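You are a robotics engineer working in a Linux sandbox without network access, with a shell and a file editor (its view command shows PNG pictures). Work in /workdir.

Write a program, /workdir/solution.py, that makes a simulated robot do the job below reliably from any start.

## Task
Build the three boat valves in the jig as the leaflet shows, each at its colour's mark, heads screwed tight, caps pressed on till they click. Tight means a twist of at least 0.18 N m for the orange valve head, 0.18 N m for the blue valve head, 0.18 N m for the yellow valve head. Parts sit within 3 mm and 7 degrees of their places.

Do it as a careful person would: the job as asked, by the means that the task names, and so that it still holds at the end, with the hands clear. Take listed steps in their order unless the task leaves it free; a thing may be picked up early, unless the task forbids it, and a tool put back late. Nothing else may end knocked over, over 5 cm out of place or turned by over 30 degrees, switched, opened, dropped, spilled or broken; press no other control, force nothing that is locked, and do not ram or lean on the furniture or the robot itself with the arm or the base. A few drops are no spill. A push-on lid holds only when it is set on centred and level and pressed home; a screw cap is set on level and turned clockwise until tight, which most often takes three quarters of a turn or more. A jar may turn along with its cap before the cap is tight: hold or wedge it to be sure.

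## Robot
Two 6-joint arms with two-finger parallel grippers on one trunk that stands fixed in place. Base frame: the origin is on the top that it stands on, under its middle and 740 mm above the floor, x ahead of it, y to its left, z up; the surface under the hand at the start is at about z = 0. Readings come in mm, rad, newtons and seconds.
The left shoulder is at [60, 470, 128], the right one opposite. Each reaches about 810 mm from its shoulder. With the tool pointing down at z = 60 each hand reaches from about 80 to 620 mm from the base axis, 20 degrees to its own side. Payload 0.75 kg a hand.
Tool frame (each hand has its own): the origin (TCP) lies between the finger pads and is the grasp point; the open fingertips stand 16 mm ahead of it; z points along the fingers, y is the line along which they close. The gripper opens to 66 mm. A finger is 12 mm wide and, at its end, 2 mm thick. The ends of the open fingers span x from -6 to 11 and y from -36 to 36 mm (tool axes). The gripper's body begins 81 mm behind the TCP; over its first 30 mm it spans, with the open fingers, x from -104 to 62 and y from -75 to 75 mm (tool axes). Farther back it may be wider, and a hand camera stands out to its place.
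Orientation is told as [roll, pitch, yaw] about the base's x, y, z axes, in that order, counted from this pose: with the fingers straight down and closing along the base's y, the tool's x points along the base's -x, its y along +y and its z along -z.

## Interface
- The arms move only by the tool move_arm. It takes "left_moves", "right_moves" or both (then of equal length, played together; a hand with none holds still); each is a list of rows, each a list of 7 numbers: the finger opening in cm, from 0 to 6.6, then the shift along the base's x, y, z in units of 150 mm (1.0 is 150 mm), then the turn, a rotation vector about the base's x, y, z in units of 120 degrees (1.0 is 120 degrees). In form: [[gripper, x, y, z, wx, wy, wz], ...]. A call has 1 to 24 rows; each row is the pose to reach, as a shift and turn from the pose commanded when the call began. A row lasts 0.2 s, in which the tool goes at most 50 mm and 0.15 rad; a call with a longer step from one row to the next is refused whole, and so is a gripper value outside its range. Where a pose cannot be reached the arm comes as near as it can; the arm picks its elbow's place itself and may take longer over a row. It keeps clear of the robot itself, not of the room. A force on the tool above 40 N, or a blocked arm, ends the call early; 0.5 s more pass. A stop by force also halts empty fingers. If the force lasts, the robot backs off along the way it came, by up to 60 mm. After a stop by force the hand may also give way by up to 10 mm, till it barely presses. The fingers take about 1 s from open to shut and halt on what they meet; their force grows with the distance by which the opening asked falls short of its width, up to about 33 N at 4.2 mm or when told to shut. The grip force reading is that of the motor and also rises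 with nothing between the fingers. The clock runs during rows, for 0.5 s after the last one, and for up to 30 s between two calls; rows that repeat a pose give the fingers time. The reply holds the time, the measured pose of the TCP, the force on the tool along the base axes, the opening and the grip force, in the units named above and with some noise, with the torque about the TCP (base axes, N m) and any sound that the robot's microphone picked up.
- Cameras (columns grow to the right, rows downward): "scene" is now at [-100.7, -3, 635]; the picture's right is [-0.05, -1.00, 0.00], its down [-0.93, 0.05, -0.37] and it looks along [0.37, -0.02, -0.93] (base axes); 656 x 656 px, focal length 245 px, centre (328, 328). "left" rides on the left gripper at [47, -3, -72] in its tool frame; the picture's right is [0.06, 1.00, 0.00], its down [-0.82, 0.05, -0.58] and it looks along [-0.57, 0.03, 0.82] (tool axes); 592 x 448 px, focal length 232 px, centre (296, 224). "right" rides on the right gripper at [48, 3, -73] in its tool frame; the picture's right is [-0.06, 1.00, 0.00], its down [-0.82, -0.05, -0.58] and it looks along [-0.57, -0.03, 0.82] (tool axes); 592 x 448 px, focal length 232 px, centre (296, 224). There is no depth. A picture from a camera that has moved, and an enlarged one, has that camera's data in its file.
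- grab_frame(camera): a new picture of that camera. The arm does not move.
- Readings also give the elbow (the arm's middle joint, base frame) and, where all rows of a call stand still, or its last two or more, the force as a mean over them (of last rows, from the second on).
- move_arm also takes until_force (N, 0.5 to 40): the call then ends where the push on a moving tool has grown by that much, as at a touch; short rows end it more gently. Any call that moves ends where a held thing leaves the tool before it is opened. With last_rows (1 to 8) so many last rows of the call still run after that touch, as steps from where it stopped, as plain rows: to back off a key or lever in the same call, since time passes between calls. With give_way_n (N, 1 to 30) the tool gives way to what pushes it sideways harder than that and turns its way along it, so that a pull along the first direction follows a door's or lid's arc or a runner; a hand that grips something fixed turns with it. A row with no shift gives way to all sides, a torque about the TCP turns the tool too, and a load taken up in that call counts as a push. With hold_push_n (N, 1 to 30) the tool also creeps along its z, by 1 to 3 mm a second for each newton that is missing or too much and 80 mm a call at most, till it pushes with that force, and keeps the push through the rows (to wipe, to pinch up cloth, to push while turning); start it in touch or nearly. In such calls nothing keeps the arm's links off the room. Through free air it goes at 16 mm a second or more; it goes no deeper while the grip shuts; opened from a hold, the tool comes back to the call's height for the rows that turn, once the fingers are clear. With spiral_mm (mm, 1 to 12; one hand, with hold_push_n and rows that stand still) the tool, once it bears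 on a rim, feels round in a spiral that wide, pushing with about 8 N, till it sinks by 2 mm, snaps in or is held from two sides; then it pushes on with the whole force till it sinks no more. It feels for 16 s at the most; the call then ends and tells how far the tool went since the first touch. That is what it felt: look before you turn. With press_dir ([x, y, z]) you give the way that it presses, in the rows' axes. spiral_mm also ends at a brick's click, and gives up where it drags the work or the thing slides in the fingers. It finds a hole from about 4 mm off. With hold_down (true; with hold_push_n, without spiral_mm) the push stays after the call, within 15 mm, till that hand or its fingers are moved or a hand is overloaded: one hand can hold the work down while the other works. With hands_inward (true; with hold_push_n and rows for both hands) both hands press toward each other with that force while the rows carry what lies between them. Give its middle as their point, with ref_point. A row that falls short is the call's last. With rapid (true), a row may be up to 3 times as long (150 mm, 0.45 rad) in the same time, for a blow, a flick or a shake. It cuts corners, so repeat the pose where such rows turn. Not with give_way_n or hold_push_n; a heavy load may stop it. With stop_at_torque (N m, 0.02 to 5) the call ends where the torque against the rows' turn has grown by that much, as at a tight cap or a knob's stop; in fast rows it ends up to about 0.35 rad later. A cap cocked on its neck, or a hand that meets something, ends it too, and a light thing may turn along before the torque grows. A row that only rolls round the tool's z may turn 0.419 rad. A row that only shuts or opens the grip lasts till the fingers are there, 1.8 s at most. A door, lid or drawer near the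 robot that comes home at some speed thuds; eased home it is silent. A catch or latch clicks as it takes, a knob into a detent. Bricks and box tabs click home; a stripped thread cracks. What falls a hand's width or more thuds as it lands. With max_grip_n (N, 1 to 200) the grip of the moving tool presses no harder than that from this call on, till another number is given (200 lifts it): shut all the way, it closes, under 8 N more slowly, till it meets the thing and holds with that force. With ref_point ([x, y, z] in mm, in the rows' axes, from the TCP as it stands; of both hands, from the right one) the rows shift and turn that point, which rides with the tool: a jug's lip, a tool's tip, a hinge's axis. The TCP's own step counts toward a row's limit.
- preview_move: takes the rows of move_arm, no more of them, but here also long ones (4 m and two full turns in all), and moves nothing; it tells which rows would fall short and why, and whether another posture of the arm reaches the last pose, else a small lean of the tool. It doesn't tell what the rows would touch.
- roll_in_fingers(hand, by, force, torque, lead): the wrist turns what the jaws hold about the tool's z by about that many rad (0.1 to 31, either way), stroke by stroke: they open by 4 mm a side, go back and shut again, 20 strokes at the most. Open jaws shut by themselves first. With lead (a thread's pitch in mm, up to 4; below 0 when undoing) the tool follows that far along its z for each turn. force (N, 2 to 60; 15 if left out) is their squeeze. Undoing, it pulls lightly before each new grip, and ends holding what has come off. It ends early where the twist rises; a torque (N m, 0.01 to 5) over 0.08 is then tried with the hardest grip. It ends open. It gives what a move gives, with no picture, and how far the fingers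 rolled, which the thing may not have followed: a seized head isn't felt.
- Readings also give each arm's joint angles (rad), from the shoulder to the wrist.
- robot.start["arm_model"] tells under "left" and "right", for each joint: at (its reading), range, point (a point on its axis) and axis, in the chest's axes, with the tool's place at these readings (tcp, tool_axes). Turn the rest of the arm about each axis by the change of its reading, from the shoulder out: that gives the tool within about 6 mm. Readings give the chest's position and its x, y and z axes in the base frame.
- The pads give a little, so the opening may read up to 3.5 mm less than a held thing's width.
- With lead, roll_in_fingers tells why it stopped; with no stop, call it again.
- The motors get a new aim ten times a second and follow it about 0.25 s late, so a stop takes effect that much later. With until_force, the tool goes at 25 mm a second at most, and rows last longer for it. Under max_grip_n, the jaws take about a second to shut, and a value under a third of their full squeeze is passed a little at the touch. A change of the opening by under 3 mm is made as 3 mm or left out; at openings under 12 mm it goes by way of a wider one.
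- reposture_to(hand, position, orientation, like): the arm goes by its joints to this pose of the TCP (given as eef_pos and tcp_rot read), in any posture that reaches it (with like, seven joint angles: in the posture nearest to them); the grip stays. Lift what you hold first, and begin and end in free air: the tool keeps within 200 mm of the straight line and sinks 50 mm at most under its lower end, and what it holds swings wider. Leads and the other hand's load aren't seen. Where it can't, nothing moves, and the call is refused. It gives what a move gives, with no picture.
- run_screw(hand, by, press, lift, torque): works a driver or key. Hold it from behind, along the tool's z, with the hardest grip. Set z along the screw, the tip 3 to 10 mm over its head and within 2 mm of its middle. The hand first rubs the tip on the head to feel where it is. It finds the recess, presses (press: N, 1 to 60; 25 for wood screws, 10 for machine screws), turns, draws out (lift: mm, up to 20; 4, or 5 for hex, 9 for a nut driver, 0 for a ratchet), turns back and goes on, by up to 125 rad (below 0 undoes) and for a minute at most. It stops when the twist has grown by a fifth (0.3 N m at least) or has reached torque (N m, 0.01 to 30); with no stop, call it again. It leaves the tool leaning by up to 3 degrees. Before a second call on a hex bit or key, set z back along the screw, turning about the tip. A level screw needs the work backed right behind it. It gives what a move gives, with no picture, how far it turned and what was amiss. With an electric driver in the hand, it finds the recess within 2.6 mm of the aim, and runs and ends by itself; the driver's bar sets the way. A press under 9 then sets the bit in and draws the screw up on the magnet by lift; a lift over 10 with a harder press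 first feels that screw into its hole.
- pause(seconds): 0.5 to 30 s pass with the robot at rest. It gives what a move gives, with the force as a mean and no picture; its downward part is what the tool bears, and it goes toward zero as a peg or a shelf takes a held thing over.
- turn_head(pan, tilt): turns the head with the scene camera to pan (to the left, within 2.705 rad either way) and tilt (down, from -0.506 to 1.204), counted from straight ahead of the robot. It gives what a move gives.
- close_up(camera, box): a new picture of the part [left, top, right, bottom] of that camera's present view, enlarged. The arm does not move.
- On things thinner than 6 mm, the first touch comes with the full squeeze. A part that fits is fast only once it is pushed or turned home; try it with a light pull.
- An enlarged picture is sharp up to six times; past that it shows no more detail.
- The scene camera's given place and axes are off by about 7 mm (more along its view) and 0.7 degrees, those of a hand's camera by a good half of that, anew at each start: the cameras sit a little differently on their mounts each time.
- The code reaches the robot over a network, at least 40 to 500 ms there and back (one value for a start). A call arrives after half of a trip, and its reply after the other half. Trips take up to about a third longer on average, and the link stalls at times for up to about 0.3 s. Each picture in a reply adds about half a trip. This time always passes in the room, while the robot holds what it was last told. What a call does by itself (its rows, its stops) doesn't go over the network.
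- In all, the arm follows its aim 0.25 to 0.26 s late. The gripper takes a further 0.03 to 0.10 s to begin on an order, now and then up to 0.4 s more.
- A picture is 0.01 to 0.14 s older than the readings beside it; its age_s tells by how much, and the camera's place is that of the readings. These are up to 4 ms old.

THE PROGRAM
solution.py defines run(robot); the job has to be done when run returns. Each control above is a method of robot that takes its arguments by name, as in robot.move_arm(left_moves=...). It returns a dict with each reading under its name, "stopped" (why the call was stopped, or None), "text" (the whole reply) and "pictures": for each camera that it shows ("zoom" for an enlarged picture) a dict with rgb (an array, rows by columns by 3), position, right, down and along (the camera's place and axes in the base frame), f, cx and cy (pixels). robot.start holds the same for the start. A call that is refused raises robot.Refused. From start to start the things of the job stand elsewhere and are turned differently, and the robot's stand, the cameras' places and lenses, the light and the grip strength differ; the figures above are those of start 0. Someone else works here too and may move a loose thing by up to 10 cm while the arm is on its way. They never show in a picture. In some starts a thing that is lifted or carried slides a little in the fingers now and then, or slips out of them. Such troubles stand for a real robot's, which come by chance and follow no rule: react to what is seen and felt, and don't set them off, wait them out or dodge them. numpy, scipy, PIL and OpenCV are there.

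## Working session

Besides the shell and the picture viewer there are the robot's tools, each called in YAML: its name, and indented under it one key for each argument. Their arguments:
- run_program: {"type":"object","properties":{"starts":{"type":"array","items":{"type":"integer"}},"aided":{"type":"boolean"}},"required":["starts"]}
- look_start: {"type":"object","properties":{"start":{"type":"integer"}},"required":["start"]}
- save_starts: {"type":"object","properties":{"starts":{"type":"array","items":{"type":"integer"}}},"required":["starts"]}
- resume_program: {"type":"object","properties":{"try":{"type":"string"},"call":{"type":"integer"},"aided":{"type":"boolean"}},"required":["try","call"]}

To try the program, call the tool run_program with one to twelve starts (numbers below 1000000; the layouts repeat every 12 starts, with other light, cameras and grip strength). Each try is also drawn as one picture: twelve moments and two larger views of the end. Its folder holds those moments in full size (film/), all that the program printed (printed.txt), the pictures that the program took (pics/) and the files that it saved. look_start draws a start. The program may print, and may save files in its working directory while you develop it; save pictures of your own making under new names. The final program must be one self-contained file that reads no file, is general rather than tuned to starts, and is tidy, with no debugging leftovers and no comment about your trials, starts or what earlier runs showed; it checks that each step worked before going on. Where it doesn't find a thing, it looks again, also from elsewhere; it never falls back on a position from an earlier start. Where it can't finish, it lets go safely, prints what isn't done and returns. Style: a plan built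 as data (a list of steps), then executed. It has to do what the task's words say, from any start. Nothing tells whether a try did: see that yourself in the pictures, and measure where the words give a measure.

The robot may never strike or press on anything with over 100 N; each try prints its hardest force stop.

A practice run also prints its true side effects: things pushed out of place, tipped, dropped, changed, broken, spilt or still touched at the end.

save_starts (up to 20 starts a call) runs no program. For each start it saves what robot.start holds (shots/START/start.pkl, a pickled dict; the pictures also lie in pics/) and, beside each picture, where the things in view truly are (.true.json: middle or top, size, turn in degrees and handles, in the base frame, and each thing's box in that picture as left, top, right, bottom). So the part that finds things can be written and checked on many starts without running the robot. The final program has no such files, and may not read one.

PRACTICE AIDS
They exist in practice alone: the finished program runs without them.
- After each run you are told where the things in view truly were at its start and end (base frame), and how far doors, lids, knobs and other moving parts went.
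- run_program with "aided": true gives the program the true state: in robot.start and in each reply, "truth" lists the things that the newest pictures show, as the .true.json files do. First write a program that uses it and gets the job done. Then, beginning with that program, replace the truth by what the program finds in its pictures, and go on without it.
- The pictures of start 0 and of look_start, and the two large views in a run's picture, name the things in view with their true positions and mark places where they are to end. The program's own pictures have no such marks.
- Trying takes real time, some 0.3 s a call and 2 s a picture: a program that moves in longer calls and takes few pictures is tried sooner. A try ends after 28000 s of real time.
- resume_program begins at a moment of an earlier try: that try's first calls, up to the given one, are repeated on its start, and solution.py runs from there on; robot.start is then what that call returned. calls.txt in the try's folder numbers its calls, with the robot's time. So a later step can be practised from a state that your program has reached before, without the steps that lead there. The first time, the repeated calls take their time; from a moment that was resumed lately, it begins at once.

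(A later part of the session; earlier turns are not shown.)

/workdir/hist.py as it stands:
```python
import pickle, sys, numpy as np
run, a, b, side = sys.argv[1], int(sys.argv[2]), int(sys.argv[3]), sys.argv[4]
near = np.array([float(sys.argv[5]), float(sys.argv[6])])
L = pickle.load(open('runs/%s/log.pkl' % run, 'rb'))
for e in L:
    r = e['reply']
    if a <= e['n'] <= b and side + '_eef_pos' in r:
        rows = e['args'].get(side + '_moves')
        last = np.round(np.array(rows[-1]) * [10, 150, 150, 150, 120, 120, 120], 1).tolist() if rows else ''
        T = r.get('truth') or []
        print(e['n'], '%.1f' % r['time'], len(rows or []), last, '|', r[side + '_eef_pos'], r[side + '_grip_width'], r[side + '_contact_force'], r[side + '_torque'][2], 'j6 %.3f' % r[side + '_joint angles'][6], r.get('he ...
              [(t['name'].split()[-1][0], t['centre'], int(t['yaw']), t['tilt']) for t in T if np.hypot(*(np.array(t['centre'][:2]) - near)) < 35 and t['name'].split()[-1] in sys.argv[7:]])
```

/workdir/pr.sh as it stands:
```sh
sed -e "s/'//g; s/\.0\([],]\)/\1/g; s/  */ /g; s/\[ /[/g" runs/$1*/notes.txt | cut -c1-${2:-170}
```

```bash
cd /workdir && sh pr.sh 038_start113 200 | sed -n 97,240p | grep -v "jig off" | grep -v "^\[[0-9]*\] press" | cut -c1-190
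```

```text
[142] ===== base yellow
[143] preview 
[143] fetch yellow base right True slant 0
[143] travel right 22 1
[145] #30 0.91 yellow base sup 0.83 n 177 [115.62 6.54 0.75] yaw 97.7 tilt 0.5 TRUE [122, 6, 17] yaw 98.0 tilt 0 err [-6.46 0.42 0.75]
[145] flipped base 132 -5 0.3
[147] #31 0.97 yellow base sup 0.79 n 224 [115.44 6.66 0.59] yaw 97.5 tilt 0.1 TRUE [122, 6, 17] yaw 98.0 tilt 0 err [-6.57 0.62 0.59]
[147] flipped base 155 -6 0.29
[154] gripped 34.0 22.1
[155] #32 held yellow base sup 0.88 n 211 [116.04 6.45 0.36] yaw 97.4 tilt 0.2 TRUE [123, 6, 17] yaw 98.0 tilt 0 err [-6.92 0.39 0.36]
[155] held change [-0.61 -0.09 -0.27 -0.14 -0.12 -0.05] 34.0
[155] tips [-0.29 0.28 23.29]
[157] preview 
[157] travel right 17 1
[160] #33 held yellow base sup 0.83 n 212 [263.54 -96.48 38.36] yaw 90.1 tilt 0.7 TRUE [269, -98, 56] yaw 91.0 tilt 1 err [-5.57 1.33 -0.64]
[160] held change [0.11 -0.11 -0.13 0.08 0. -0.12] 34.0
[160] #34 jig sup 0.86 n 174 [264.52 0.28 0.3 ] yaw -0.1 tilt 0.1 
[174] set yellow base 0.07648192064170445
[178] #35 jig sup 0.87 n 210 [264.82 0.05 0.17] yaw -0.1 tilt 0.1 
[178] #36 yellow base sup 0.81 n 207 [264.06 -94.69 13.1 ] yaw 89.9 tilt 0.1 TRUE [269, -96, 30] yaw 90.0 tilt 0 err [-4.92 1.29 0.1 ]
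[178] base off [-0.68 0.26 -0.04 0.05 -0.04 -0.01]
[178] ===== poppet orange
[178] travel right 31 1
[180] preview 
[180] fetch white poppet left True slant 0
[180] travel left 36 1
[182] #37 0.95 white poppet sup 0.83 n 42 [206.1 168.21 -0.55] yaw -0.0 tilt 0.9 TRUE [210, 168, 13] yaw 119.0 tilt 0 err [-4.01 0.38 -0.55]
[182] flipped poppet 32 0 0.33
[184] #38 0.97 white poppet sup 0.91 n 56 [206.02 168.17 0.09] yaw -0.0 tilt 1.3 TRUE [210, 168, 13] yaw 119.0 tilt 0 err [-4.2 0.35 0.08]
[184] flipped poppet 48 -14 0.13
[191] gripped 11.0 13.1
[192] #39 held white poppet sup 0.75 n 36 [205.76 168.12 -0.1 ] yaw 0.0 tilt 0.2 TRUE [210, 168, 13] yaw 119.0 tilt 0 err [-4.22 0.15 -0.1 ]
[192] held change [-0.4 0.27 0.2 0.02 -0.14 0. ] 11.0
[192] tips [-0.77 0.8 18.4 ]
[194] preview 
[194] travel left 18 1
[197] #40 held white poppet sup 0.83 n 36 [264.47 95.24 63.67] yaw -0.5 tilt 0.3 TRUE [269, 96, 77] yaw 118.0 tilt 0 err [-4.49 -0.81 -0.33]
[197] held change [0.2 -0.06 -0.11 -0.01 -0.01 0. ] 11.0
[197] #41 jig sup 0.98 n 181 [265.17 0.37 0.54] yaw -0.1 tilt 0.3 
[197] #42 orange base sup 0.72 n 153 [264.53 95.37 13.84] yaw 89.9 tilt 0.2 TRUE [269, 96, 30] yaw -90.0 tilt 0 err [-4.43 -0.68 0.84]
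[197] base off [-0.79 0.05 -0.02 -0.02 -0.03 -0.07]
[210] set white poppet 0.3224542319378543
[214] #43 jig sup 0.99 n 188 [265.35 0.23 0.66] yaw -0.1 tilt 0.3 
[214] #44 orange base sup 0.73 n 188 [264.77 95.27 14.04] yaw 89.8 tilt 0.3 TRUE [269, 96, 30] yaw -90.0 tilt 0 err [-4.18 -0.8 1.04]
[214] base off [-0.8 0.1 -0.03 -0. -0.04 -0.13]
[214] #45 top white poppet sup 0.96 n 24 [264.29 94.98 37.56] yaw 89.8 tilt 1.7 TRUE [269, 95, 46] yaw 118.0 tilt 0 err [-5.05 0.16 4.56]
[214] top [-0.2 0.54 23.52] [(base, [269, 96, 30], -90, 0), (poppet, [269, 95, 46], 118, 0)]
[214] ===== poppet blue
[215] preview 
[215] fetch white poppet left True slant 0
[215] travel left 22 1
[217] #46 0.94 white poppet sup 0.93 n 41 [453.74 481.41 0.7 ] yaw -0.0 tilt 0.6 TRUE [454, 484, 13] yaw -180.0 tilt 0 err [-0.39 -2.54 0.7 ]
[217] flipped poppet 37 0 0.34
[219] #47 0.95 white poppet sup 0.84 n 56 [453.86 481.42 0.84] yaw -0.0 tilt 1.2 TRUE [454, 484, 13] yaw -180.0 tilt 0 err [-0.42 -2.59 0.84]
[219] flipped poppet 42 -8 0.21
[225] gripped 11.0 15.7
[226] #48 held white poppet sup 0.86 n 37 [454.43 482.58 0.23] yaw 0.0 tilt 0.1 TRUE [454, 485, 13] yaw -180.0 tilt 0 err [0.41 -2.42 0.23]
[226] held change [-0.58 0.26 0.05 -0.01 -0.08 -0. ] 11.0
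[226] tips [-0.47 -0.26 18.33]
[228] preview 
[228] travel left 15 3
[232] #49 held white poppet sup 0.76 n 38 [265.89 2.32 63.45] yaw -59.7 tilt 0.3 TRUE [271, 3, 77] yaw 120.0 tilt 0 err [-5.08 -0.73 -0.55]
[232] held change [0.38 -0.18 -0.29 0.03 0.04 -0. ] 11.0
[232] #50 jig sup 0.99 n 152 [264.58 -0.7 0.68] yaw -0.2 tilt 0.0 
[232] #51 blue base sup 0.65 n 146 [264.03 -1.22 13.67] yaw 90.1 tilt 0.0 TRUE [269, 0, 30] yaw 90.0 tilt 0 err [-4.97 -1.21 0.67]
[232] base off [-0.56 -0.52 -0.02 0.01 -0.02 0.32]
[244] set white poppet 0.365242444945153
[248] #52 jig sup 0.99 n 166 [264.43 -0.64 0.88] yaw -0.2 tilt 0.1 
[248] #53 blue base sup 0.65 n 189 [263.66 -0.92 13.87] yaw 90.4 tilt 0.0 TRUE [269, 0, 30] yaw 90.0 tilt 0 err [-5.34 -0.92 0.87]
[248] base off [-0.79 -0.29 -0.01 0.01 -0.04 0.66]
[248] #54 top white poppet sup 0.96 n 24 [263.02 -1.11 33.45] yaw 90.4 tilt 0.8 TRUE [268, 0, 46] yaw 120.0 tilt 0 err [-5.14 -1.18 0.44]
[248] top [-0.2 0.65 19.58] [(poppet, [268, 0, 46], 120, 0), (base, [269, 0, 30], 90, 0)]
[248] ===== poppet yellow
[248] travel left 36 1
[250] preview 
[250] fetch white poppet right True slant 0
[250] travel right 26 1
[253] #55 0.89 white poppet sup 0.96 n 45 [180.13 89.61 0.26] yaw 0.0 tilt 0.8 TRUE [187, 90, 13] yaw 92.0 tilt 0 err [-7.04 -0.46 0.26]
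[253] flipped poppet 42 1 0.35
[255] #56 0.96 white poppet sup 0.91 n 56 [180.06 89.84 0.67] yaw 0.0 tilt 1.1 TRUE [187, 90, 13] yaw 92.0 tilt 0 err [-7.18 -0.21 0.67]
[255] flipped poppet 48 -6 0.24
[282] gripped 10.8 13.6
[283] #57 held white poppet sup 0.76 n 33 [180.28 86.72 0.28] yaw -0.0 tilt 0.0 TRUE [187, 87, 13] yaw 90.0 tilt 0 err [-6.72 -0.27 0.28]
[283] held change [0.6 -0.11 -0.01 0. -0.02 0. ] 10.8
[283] tips [-0.47 -0.04 13. ]
[285] preview 
[285] travel right 25 3
[288] #58 held white poppet sup 0.88 n 33 [263.15 -96.92 63.44] yaw 44.9 tilt 0.3 TRUE [268, -98, 77] yaw 135.0 tilt 0 err [-4.78 1.06 -0.56]
[288] held change [0.29 -0.08 -0.19 -0.02 0.04 -0. ] 10.8
[288] #59 jig sup 0.87 n 189 [265.25 0.11 -0.23] yaw -0.2 tilt 0.2 
[288] #60 yellow base sup 0.83 n 142 [264.25 -94.57 12.95] yaw 89.8 tilt 0.1 TRUE [269, -96, 30] yaw 90.0 tilt 0 err [-4.71 1.45 -0.05]
[288] base off [-0.64 0.29 -0. 0.03 -0.01 0.07]
[301] set white poppet 0.11944175235791477
[305] #61 jig sup 0.81 n 192 [265.43 -0.01 -0.26] yaw -0.3 tilt 0.2 
[305] #62 yellow base sup 0.41 n 153 [265.49 -93.07 12.98] yaw 89.7 tilt 0.2 TRUE [269, -96, 60] yaw 90.0 tilt 4 err [-3.49 2.97 -30.02]
[305] base off [0.5 1.91 -0.01 0.01 -0.01 -0.06]
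[308] #63 jig sup 0.96 n 278 [265.01 0.38 0.46] yaw -0.2 tilt 0.3 
[308] #64 yellow base sup 0.00 n 185 [264.78 -94.58 13.8 ] yaw 89.8 tilt 0.3 TRUE [350, -119, 27] yaw 57.0 tilt 21 err [-85.17 24.48 3.8 ]
[308] base off [0. 0. 0. 0. 0. 0.]
[312] #65 jig sup 0.90 n 108 [265.07 0.05 0.14] yaw -0.0 tilt 0.1 
[312] #66 yellow base sup 0.00 n 177 [265.05 -94.92 13.38] yaw 90.0 tilt 0.1 TRUE [350, -119, 27] yaw 57.0 tilt 21 err [-84.94 24.12 3.38]
[312] base off [0. 0. 0. 0. 0. 0.]
[315] #67 jig sup 0.95 n 121 [264.96 0.32 0.1 ] yaw -0.1 tilt 0.2 
[320] centre 0.0 []
[321] centred 66.0 []
[325] #68 jig sup 0.93 n 285 [265.01 0.62 0.17] yaw -0.1 tilt 0.3 
[340] centre 0.0 []
[341] centred 66.0 []
[345] #69 jig sup 0.94 n 209 [265.27 0.18 0.12] yaw -0.1 tilt 0.2 
[345] #70 yellow base sup 0.00 n 187 [265.05 -94.78 13.44] yaw 89.9 tilt 0.2 TRUE [350, -119, 27] yaw 57.0 tilt 21 err [-84.93 24.28 3.44]
[345] base off [0. 0. 0. 0. 0. 0.]
[348] #71 jig sup 0.98 n 276 [265.24 0.25 0.18] yaw -0.2 tilt 0.3 
[348] #72 yellow base sup 0.00 n 188 [265. -94.7 13.56] yaw 89.8 tilt 0.3 TRUE [350, -119, 27] yaw 57.0 tilt 21 err [-84.96 24.37 3.56]
[348] base off [0. 0. 0. 0. 0. 0.]
The yellow valves poppet, attempt 1: the yellow valve is not in its pocket
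[351] travel right 82 1
```

```bash
cd /workdir && sh pr.sh 038_start113 260 | sed -n 186,212p; python3 hist.py 038_start113 255 284 right 187 90 poppet | cut -c1-250; python3 hist.py 038_start113 298 306 right 269 -96 poppet base| cut -c1-250
```

```text
[250] preview 
[250] fetch white poppet right True slant 0
[250] travel right 26 1
[253] #55 0.89 white poppet sup 0.96 n 45 [180.13 89.61 0.26] yaw 0.0 tilt 0.8 TRUE [187, 90, 13] yaw 92.0 tilt 0 err [-7.04 -0.46 0.26]
[253] flipped poppet 42 1 0.35
[255] #56 0.96 white poppet sup 0.91 n 56 [180.06 89.84 0.67] yaw 0.0 tilt 1.1 TRUE [187, 90, 13] yaw 92.0 tilt 0 err [-7.18 -0.21 0.67]
[255] flipped poppet 48 -6 0.24
[264] press 10.9/0/-2/0.7 16.1/0/0/1.0 16.0/0/-2/1.0 16.2/0/-1/0.2 14.1/0/-3/0.8 14.1/0/-0/0.9 10.5/0/-0/0.6 -1.3/0/-2/2.0
[280] press 2.4/0/-2/1.0 3.3/0/-2/0.7 3.4/0/-1/0.7 3.0/0/-1/0.3 3.0/0/-1/0.4 7.1/0/-2/0.5 7.0/0/-2/0.7 6.4/0/-0/1.1 5.0/0/-1/0.7 4.6/0/0/1.2 2.9/0/-1/0.7 2.6/0/-2/0.2 0.6/0/-1/0.1 -1.0/0/-2/0.5
[282] gripped 10.8 13.6
[283] #57 held white poppet sup 0.76 n 33 [180.28 86.72 0.28] yaw -0.0 tilt 0.0 TRUE [187, 87, 13] yaw 90.0 tilt 0 err [-6.72 -0.27 0.28]
[283] held change [0.6 -0.11 -0.01 0. -0.02 0. ] 10.8
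[283] tips [-0.47 -0.04 13. ]
[285] preview 
[285] travel right 25 3
[288] #58 held white poppet sup 0.88 n 33 [263.15 -96.92 63.44] yaw 44.9 tilt 0.3 TRUE [268, -98, 77] yaw 135.0 tilt 0 err [-4.78 1.06 -0.56]
[288] held change [0.29 -0.08 -0.19 -0.02 0.04 -0. ] 10.8
[288] #59 jig sup 0.87 n 189 [265.25 0.11 -0.23] yaw -0.2 tilt 0.2 
[288] jig off [-0.23 0.04 -0.29 -0.11 0.13 -0.09]
[288] #60 yellow base sup 0.83 n 142 [264.25 -94.57 12.95] yaw 89.8 tilt 0.1 TRUE [269, -96, 30] yaw 90.0 tilt 0 err [-4.71 1.45 -0.05]
[288] base off [-0.64 0.29 -0. 0.03 -0.01 0.07]
[293] press 3.3/0/1/0.7 1.1/0/0/0.6 0.8/0/1/0.3 -1.2/0/1/0.5
[301] press 12.6/0/0/0.4 10.9/0/-1/0.8 8.7/0/-1/1.1 6.8/0/-1/1.0 5.9/0/0/1.7 3.6/0/-0/0.7 0.5/0/0/0.6 0.1/0/5/0.5
[301] set white poppet 0.11944175235791477
[305] #61 jig sup 0.81 n 192 [265.43 -0.01 -0.26] yaw -0.3 tilt 0.2 
[305] jig off [-0.13 -0.07 -0.26 -0.15 0.07 -0.12]
[305] #62 yellow base sup 0.41 n 153 [265.49 -93.07 12.98] yaw 89.7 tilt 0.2 TRUE [269, -96, 60] yaw 90.0 tilt 4 err [-3.49 2.97 -30.02]
256 351.3 3 [30.0, -7.6, 1.4, -4.0, 0.8, 0.1, 0.9] | [185.3, 91.3, 44.7] 30.0 [1.9, 11.8, 0.5] -0.03 j6 1.051  [('p', [187.0, 90.0, 13.0], 92, 0)]
257 352.6 3 [30.0, 4.0, 0.0, -6.7, -0.7, -0.3, -0.2] | [187.9, 91.3, 47.8] 30.0 [-1.0, -6.8, -0.3] 0.06 j6 1.047  [('p', [187.0, 90.0, 13.0], 92, 0)]
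258 353.9 3 [30.0, -0.8, 0.4, -0.1, -0.2, 0.3, -0.2] | [187.5, 92.8, 53.0] 30.0 [-1.1, -1.6, 1.5] 0.01 j6 1.047  [('p', [187.0, 90.0, 13.0], 92, 0)]
259 355.1 3 [30.0, -0.1, -0.8, 0.5, -0.5, 0.1, -0.1] | [186.4, 91.9, 53.0] 30.0 [-2.1, -9.8, 0.0] -0.05 j6 1.052  [('p', [187.0, 90.0, 13.0], 92, 0)]
260 356.4 3 [30.0, 1.2, -0.2, -1.1, -0.2, -0.2, 0.0] | [187.3, 92.0, 53.1] 30.0 [-2.1, -7.1, 0.8] -0.02 j6 1.052  [('p', [187.0, 90.0, 13.0], 92, 0)]
261 357.6 3 [30.0, 0.1, -0.1, -1.0, -0.2, 0.0, 0.1] | [188.2, 91.9, 51.0] 30.0 [-3.2, -9.3, -1.5] 0.0 j6 1.052  [('p', [187.0, 90.0, 13.0], 92, 0)]
262 358.9 3 [30.0, -0.9, 0.3, 3.5, 0.7, 0.1, -0.0] | [187.4, 92.7, 51.0] 30.0 [0.6, 3.3, 1.1] -0.01 j6 1.052  [('p', [187.0, 90.0, 13.0], 92, 0)]
263 360.2 3 [30.0, 0.5, -0.7, -1.1, 0.0, -0.3, 0.0] | [187.3, 92.4, 47.4] 30.0 [1.0, 6.5, 1.4] 0.02 j6 1.052  [('p', [187.0, 90.0, 13.0], 92, 0)]
264 361.5 3 [30.0, 0.1, -0.3, -2.2, 0.1, -0.1, 0.0] | [188.2, 90.1, 35.5] 30.0 [2.9, 11.0, -0.9] 0.02 j6 1.052  [('p', [187.0, 90.0, 13.0], 92, 0)]
265 362.8 3 [30.0, 0.2, 0.8, 13.1, 0.4, -0.1, 0.1] | [188.0, 90.2, 48.0] 30.0 [0.5, -0.8, -2.3] 0.01 j6 1.047  [('p', [187.0, 90.0, 13.0], 92, 0)]
266 364.1 3 [30.0, -1.2, 1.0, -6.9, 0.4, 0.3, -0.3] | [187.9, 91.3, 43.1] 30.0 [1.6, 6.2, -0.7] -0.02 j6 1.052  [('p', [187.0, 90.0, 13.0], 92, 0)]
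267 365.4 3 [30.0, -0.6, -0.2, -8.3, -0.5, 0.2, 0.1] | [186.5, 91.7, 39.4] 30.0 [0.4, 2.4, -0.6] -0.01 j6 1.052  [('p', [187.0, 90.0, 13.0], 92, 0)]
268 366.6 3 [30.0, 1.3, 0.8, -1.2, 0.1, -0.4, 0.1] | [188.1, 91.7, 40.2] 30.0 [0.7, 2.7, -0.3] 0.02 j6 1.052  [('p', [187.0, 90.0, 13.0], 92, 0)]
269 367.9 3 [30.0, -0.4, 0.1, -0.8, -0.1, 0.1, 0.1] | [188.0, 92.4, 40.3] 30.0 [1.2, 2.7, 0.3] 0.01 j6 1.052  [('p', [187.0, 90.0, 13.0], 92, 0)]
270 369.2 3 [30.0, -0.4, -0.6, -1.0, -0.3, 0.1, 0.1] | [187.5, 92.2, 39.9] 30.0 [2.0, 6.0, 0.4] 0.0 j6 1.045  [('p', [187.0, 90.0, 13.0], 92, 0)]
271 370.5 3 [30.0, -0.0, -0.2, -1.2, -0.2, 0.0, -0.2] | [187.7, 92.2, 39.9] 30.0 [-0.1, 0.6, 0.5] 0.0 j6 1.047  [('p', [187.0, 90.0, 13.0], 92, 0)]
272 371.8 3 [30.0, -0.2, -0.2, -1.1, -0.2, 0.0, -0.1] | [187.5, 92.3, 44.0] 30.0 [-2.0, -6.9, -0.2] 0.04 j6 1.056  [('p', [187.0, 90.0, 13.0], 92, 0)]
273 373.0 3 [30.0, -0.5, -0.2, 0.2, -0.1, 0.3, 0.3] | [186.8, 92.1, 43.9] 30.0 [-2.1, -7.0, -0.8] -0.03 j6 1.051  [('p', [187.0, 90.0, 13.0], 92, 0)]
274 374.3 3 [30.0, 0.3, -0.7, -2.1, -0.2, 0.0, -0.0] | [186.4, 92.3, 43.3] 30.0 [-1.9, -5.9, 1.1] 0.02 j6 1.051  [('p', [187.0, 90.0, 13.0], 92, 0)]
275 375.6 3 [30.0, 1.2, -0.4, -1.3, -0.1, -0.2, -0.0] | [187.1, 92.5, 41.9] 30.0 [0.7, 0.5, 0.9] -0.02 j6 1.051  [('p', [187.0, 90.0, 13.0], 92, 0)]
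276 376.9 3 [30.0, 0.3, -0.4, -1.5, -0.1, 0.1, -0.1] | [187.2, 93.0, 41.5] 30.0 [0.4, 2.7, 1.7] 0.01 j6 1.051  [('p', [187.0, 90.0, 13.0], 92, 0)]
277 378.2 3 [30.0, 0.1, -1.0, -1.2, -0.3, 0.1, -0.0] | [188.2, 91.8, 39.8] 30.0 [-0.8, -1.9, 0.3] 0.02 j6 1.051  [('p', [187.0, 90.0, 13.0], 92, 0)]
278 379.5 3 [30.0, -1.6, 1.6, 5.3, 0.8, -0.1, 0.2] | [187.3, 91.9, 39.5] 30.0 [-0.6, -3.8, -1.0] 0.01 j6 1.051  [('p', [187.0, 90.0, 13.0], 92, 0)]
279 380.8 3 [30.0, 0.1, 0.0, -1.2, 0.0, -0.1, 0.0] | [187.5, 91.8, 37.5] 30.0 [-1.3, 2.6, 0.1] -0.04 j6 1.051  [('p', [187.0, 90.0, 13.0], 92, 0)]
280 382.1 3 [30.0, -0.0, 0.1, -0.7, 0.0, -0.1, 0.0] | [187.2, 91.5, 35.9] 30.0 [1.9, 6.2, -0.1] 0.05 j6 1.051  [('p', [187.0, 90.0, 13.0], 92, 0)]
281 383.0 1 [30.0, 0.8, -0.6, -5.2, -0.5, 0.2, -0.2] | [187.5, 89.5, 31.7] 30.0 [-1.0, -3.4, -0.4] 0.0 j6 1.051  [('p', [187.0, 90.0, 13.0], 92, 0)]
282 385.5 3 [0.0, 0.0, 0.0, 0.0, 0.0, 0.0, 0.0] | [187.1, 89.4, 31.9] 10.8 [-1.5, -4.8, 0.3] -0.03 j6 1.051  [('p', [187.0, 87.0, 13.0], 90, 0)]
284 387.2 4 [0.0, -0.2, -0.7, 55.4, 0.7, -0.2, 0.5] | [188.1, 87.9, 74.8] 10.8 [0.2, -0.9, -2.3] 0.01 j6 1.047  [('p', [188.0, 86.0, 56.0], 90, 1)]
298 405.6 3 [0.0, -1.0, -0.1, -3.2, 0.1, 0.2, -0.2] | [269.1, -89.1, 69.1] 10.8 [-0.3, 0.0, 1.9] 0.0 j6 -0.003  [('p', [271.0, -95.0, 52.0], 135, 0), ('b', [270.0, -96.0, 30.0], 90, 0)]
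299 406.9 3 [0.0, -0.7, -1.0, -2.0, -0.2, 0.2, 0.2] | [268.3, -89.8, 66.8] 10.8 [0.1, 0.0, 1.3] 0.04 j6 -0.005  [('p', [270.0, -96.0, 49.0], 135, 0), ('b', [270.0, -96.0, 30.0], 90, 0)]
300 408.2 3 [0.0, -0.2, -0.5, -2.5, -0.2, 0.1, 0.0] | [267.5, -90.5, 63.7] 10.8 [-0.1, 1.5, 1.7] -0.01 j6 -0.007  [('p', [269.0, -96.0, 46.0], 135, 1), ('b', [269.0, -96.0, 30.0], 90, 0)]
301 409.5 3 [0.0, 0.8, -0.2, -0.7, -0.0, -0.3, 0.1] | [267.6, -90.4, 63.3] 10.8 [-0.9, 0.1, 6.5] -0.01 j6 -0.009  [('p', [269.0, -96.0, 46.0], 135, 0), ('b', [269.0, -96.0, 30.0], 90, 0)]
302 410.4 1 [0.0, -0.5, 2.0, 5.5, 0.7, -0.3, -0.0] | [267.7, -90.4, 63.3] 10.8 [-1.2, -0.4, 0.2] 0.0 j6 -0.009  [('p', [269.0, -96.0, 46.0], 135, 0), ('b', [269.0, -96.0, 30.0], 90, 0)]
303 411.9 3 [20.0, 0.0, 0.0, 0.0, 0.0, 0.0, 0.0] | [267.8, -90.4, 63.4] 18.5 [-0.6, -1.0, 0.1] 0.01 j6 -0.009  [('p', [268.0, -97.0, 47.0], 135, 2), ('b', [269.0, -96.0, 31.0], 90, 2)]
304 413.4 4 [20.0, 0.1, 0.7, 40.7, 0.7, -0.3, 0.2] | [267.6, -91.6, 92.6] 18.5 [0.3, 0.8, -3.5] -0.03 j6 -0.007  [('p', [268.0, -98.0, 76.0], 135, 4), ('b', [269.0, -96.0, 60.0], 90, 4)]
306 415.8 7 [50.0, 2.4, -1.1, 31.3, 0.9, 1.1, -31.1] | [268.8, -91.7, 125.9] 49.5 [0.1, -0.1, -3.0] 0.01 j6 0.529  []
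```

```bash
cd /workdir && cat src/a_geom.py | sed -n 1,200p
```

```text
"""Builds three boat valves in their jig: bases, poppets, seals, heads, caps.

Lengths are in mm, angles in rad, forces in N. A pose is a 4x4 matrix in the base frame.
A part's own frame has its origin under its middle and z along its axis.
"""
import copy
import re
from collections import namedtuple
from itertools import islice

import cv2
import numpy as np
from scipy.optimize import least_squares
from scipy.spatial.transform import Rotation

DEG = np.pi / 180


class Trouble(Exception):
    """A step did not work; it may be tried again."""


class Stopped(Trouble):
    """The robot ended a move early."""


class Missing(Trouble):
    """A part is not to be found."""


class Askew(Trouble):
    """A valve does not sit right in its pocket."""


# ------------------------------------------------------------------ poses

def turn(vector):
    return cv2.Rodrigues(np.array(vector, float))[0]


def turn_of(matrix):
    return Rotation.from_matrix(matrix).as_rotvec()


def frame(place=(0, 0, 0), axes=None):
    pose = np.eye(4)
    pose[:3, 3] = place
    if axes is not None:
        pose[:3, :3] = axes
    return pose


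def upright(x, y, z=0.0, yaw=0.0):
    return frame((x, y, z), turn((0, 0, yaw)))


def nudge(change):
    """The pose made of a shift and a rotation vector."""
    return frame(change[:3], turn(change[3:]))


def change_of(pose):
    return np.r_[pose[:3, 3], turn_of(pose[:3, :3])]


def inverse(pose):
    return frame(-pose[:3, :3].T @ pose[:3, 3], pose[:3, :3].T)


def carry(pose, points):
    return np.asarray(points, float) @ pose[:3, :3].T + pose[:3, 3]


def lifted(pose, height):
    return frame((0, 0, height)) @ pose


def on_table(pose):
    return upright(*pose[:2, 3], 0, yaw_of(pose))


def yaw_of(pose):
    return np.arctan2(-pose[0, 1], pose[1, 1])


def tilt_of(pose):
    return np.arccos(np.clip(pose[2, 2], -1, 1))


def wrap(angle, period=2 * np.pi):
    return (angle + period / 2) % period - period / 2


def heading(way):
    return np.arctan2(way[1], way[0])


def apart(one, other):
    """Level distance between two poses."""
    return float(np.linalg.norm(one[:2, 3] - other[:2, 3]))


def by_cost(options):
    """The items of (cost, item) pairs, the cheapest first."""
    return [item for _, item in sorted(options, key=lambda option: option[0])]


POINT_DOWN = frame(axes=np.diag([-1.0, 1.0, -1.0]))


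# ------------------------------------------------------------------ shapes of the parts and the jig

def circle(radius, z, flat=np.inf):
    angle = np.linspace(0, 2 * np.pi, 72, endpoint=False)
    return np.c_[np.clip(radius * np.cos(angle), -flat, flat), radius * np.sin(angle), np.full(72, float(z))]


def circles(*profile):
    return [circle(*ring) for ring in profile]


def rectangle(x, y, half_x, half_y, z):
    corners = np.array([(1, -1), (1, 1), (-1, 1), (-1, -1), (1, -1)]) * (half_x, half_y) + (x, y)
    sides = [np.linspace(a, b, 18, endpoint=False) for a, b in zip(corners, corners[1:])]
    return np.c_[np.vstack(sides), np.full(72, float(z))]


# A convex piece of a thing, given by loops of points. Its holes are seen from above and its hollows from
# below, where all their loops overlap; its creases are seen on the side that faces the camera.
# Pieces are listed from the bottom up.
Piece = namedtuple("Piece", "loops holes hollows creases", defaults=((), (), ()))

SEAL_BORE = circles((19.7, 8), (18.5, 6.8), (18.5, 1), (19.6, 0))
SHAPES = {
    "base": [Piece(circles((33, 0, 27), (33, 5, 27))),
             Piece(circles((22, 6.5), (22, 18)), creases=circles((22, 18))),
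             Piece(circles((17.4, 26), (17.4, 32.9), (16.3, 34)), holes=[circles((14.3, 34), (13, 32.6))])],
    "poppet": [Piece(circles((12, 0), (12, 3.4))),
               Piece(circles((6, 4.3), (6, 24.5), (4.5, 26)))],
    "seal": [Piece(circles((23.5, 0), (23.5, 6.5), (22.3, 8)), holes=[SEAL_BORE], hollows=[SEAL_BORE])],
    "head": [Piece(circles((24, 0), (24, 14.6), (22.8, 16)), hollows=[circles((18.2, 0))]),
             Piece(circles((12.6, 16), (12.6, 26.5), (11.3, 28)), holes=[circles((8, 28))])],
    "cap": [Piece(circles((17.5, 0), (17.5, 14.4), (16.1, 16)), hollows=[circles((13.1, 0))],
                  creases=circles((17.5, 14.4)))],
}
RADIUS = {kind: max(np.hypot(*loop[:, :2].T).max() for piece in shape for loop in piece.loops)
          for kind, shape in SHAPES.items()}
HEIGHT = {kind: shape[-1].loops[-1][0, 2] for kind, shape in SHAPES.items()}
NECK_TOP = HEIGHT["base"]

# Heights of a part's underside over the pocket's floor: where it first meets the jig or the valve,
# where it rests when it is set on, and where it ends.
ENTRY = {"base": 7.0, "poppet": 34.0, "seal": 34.0, "head": 34.0, "cap": 54.0}
REST = {"base": 0.0, "poppet": 20.0, "seal": 32.0, "head": 32.0, "cap": 43.0}
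SEAT = {"base": 0.0, "poppet": 20.0, "seal": 18.0, "head": 26.0, "cap": 42.0}

COLOURS = ("orange", "blue", "yellow")
JIG_HALF = np.array([53.0, 147.0])
JIG_FLOOR, JIG_TOP, JIG_BEVEL = 13.0, 20.0, 1.8
POCKET_PITCH, POCKET_HALF = 95.0, np.array([33.5, 27.5])
MARK_X, MARK_HALF = -43.3, (6.5, 25.0)
PLUMB_HEIGHTS = (JIG_FLOOR, JIG_TOP - JIG_BEVEL)


def jig_pieces(pocket_of):
    """The jig's frame with its pockets, and the coloured marks, as (piece, colour) pairs."""
    pockets = [[rectangle(0, y, *POCKET_HALF, z) for z in PLUMB_HEIGHTS]
               + [rectangle(0, y, *(POCKET_HALF + JIG_BEVEL), JIG_TOP)] for y in pocket_of.values()]
    block = [rectangle(0, 0, *JIG_HALF, z) for z in PLUMB_HEIGHTS]
    block.append(rectangle(0, 0, *(JIG_HALF - JIG_BEVEL), JIG_TOP))
    marks = [(Piece([rectangle(MARK_X, y, *MARK_HALF, JIG_TOP)]), colour) for colour, y in pocket_of.items()]
    return [(Piece(block, holes=pockets), "dark")] + marks


def part_points(kind):
    return np.vstack([loop[::6] for piece in SHAPES[kind] for loop in piece.loops])


def part_pieces(kind, colour, height=0.0):
    """A part, raised by a height, as (piece, colour) pairs."""
    return [(Piece(*([np.add(loops, (0, 0, height)) for loops in field] for field in piece)), colour)
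            for piece in SHAPES[kind]]


# One finger in the tool frame, y counted from its inner face: the two corners of its tip,
# and the ways that its edges run back from them.
TIP_FRONT, TIP_BACK = np.array([7.8, 0.0, 16.7]), np.array([-1.6, -0.2, 16.3])
TIP_THICK = np.array([0.0, 2.35, 0.0])
EDGE_FRONT, EDGE_BACK = np.array([0.21, 0.408, -1.0]), np.array([-0.373, 0.106, -1.0])
TIP_AHEAD = 16.5
```

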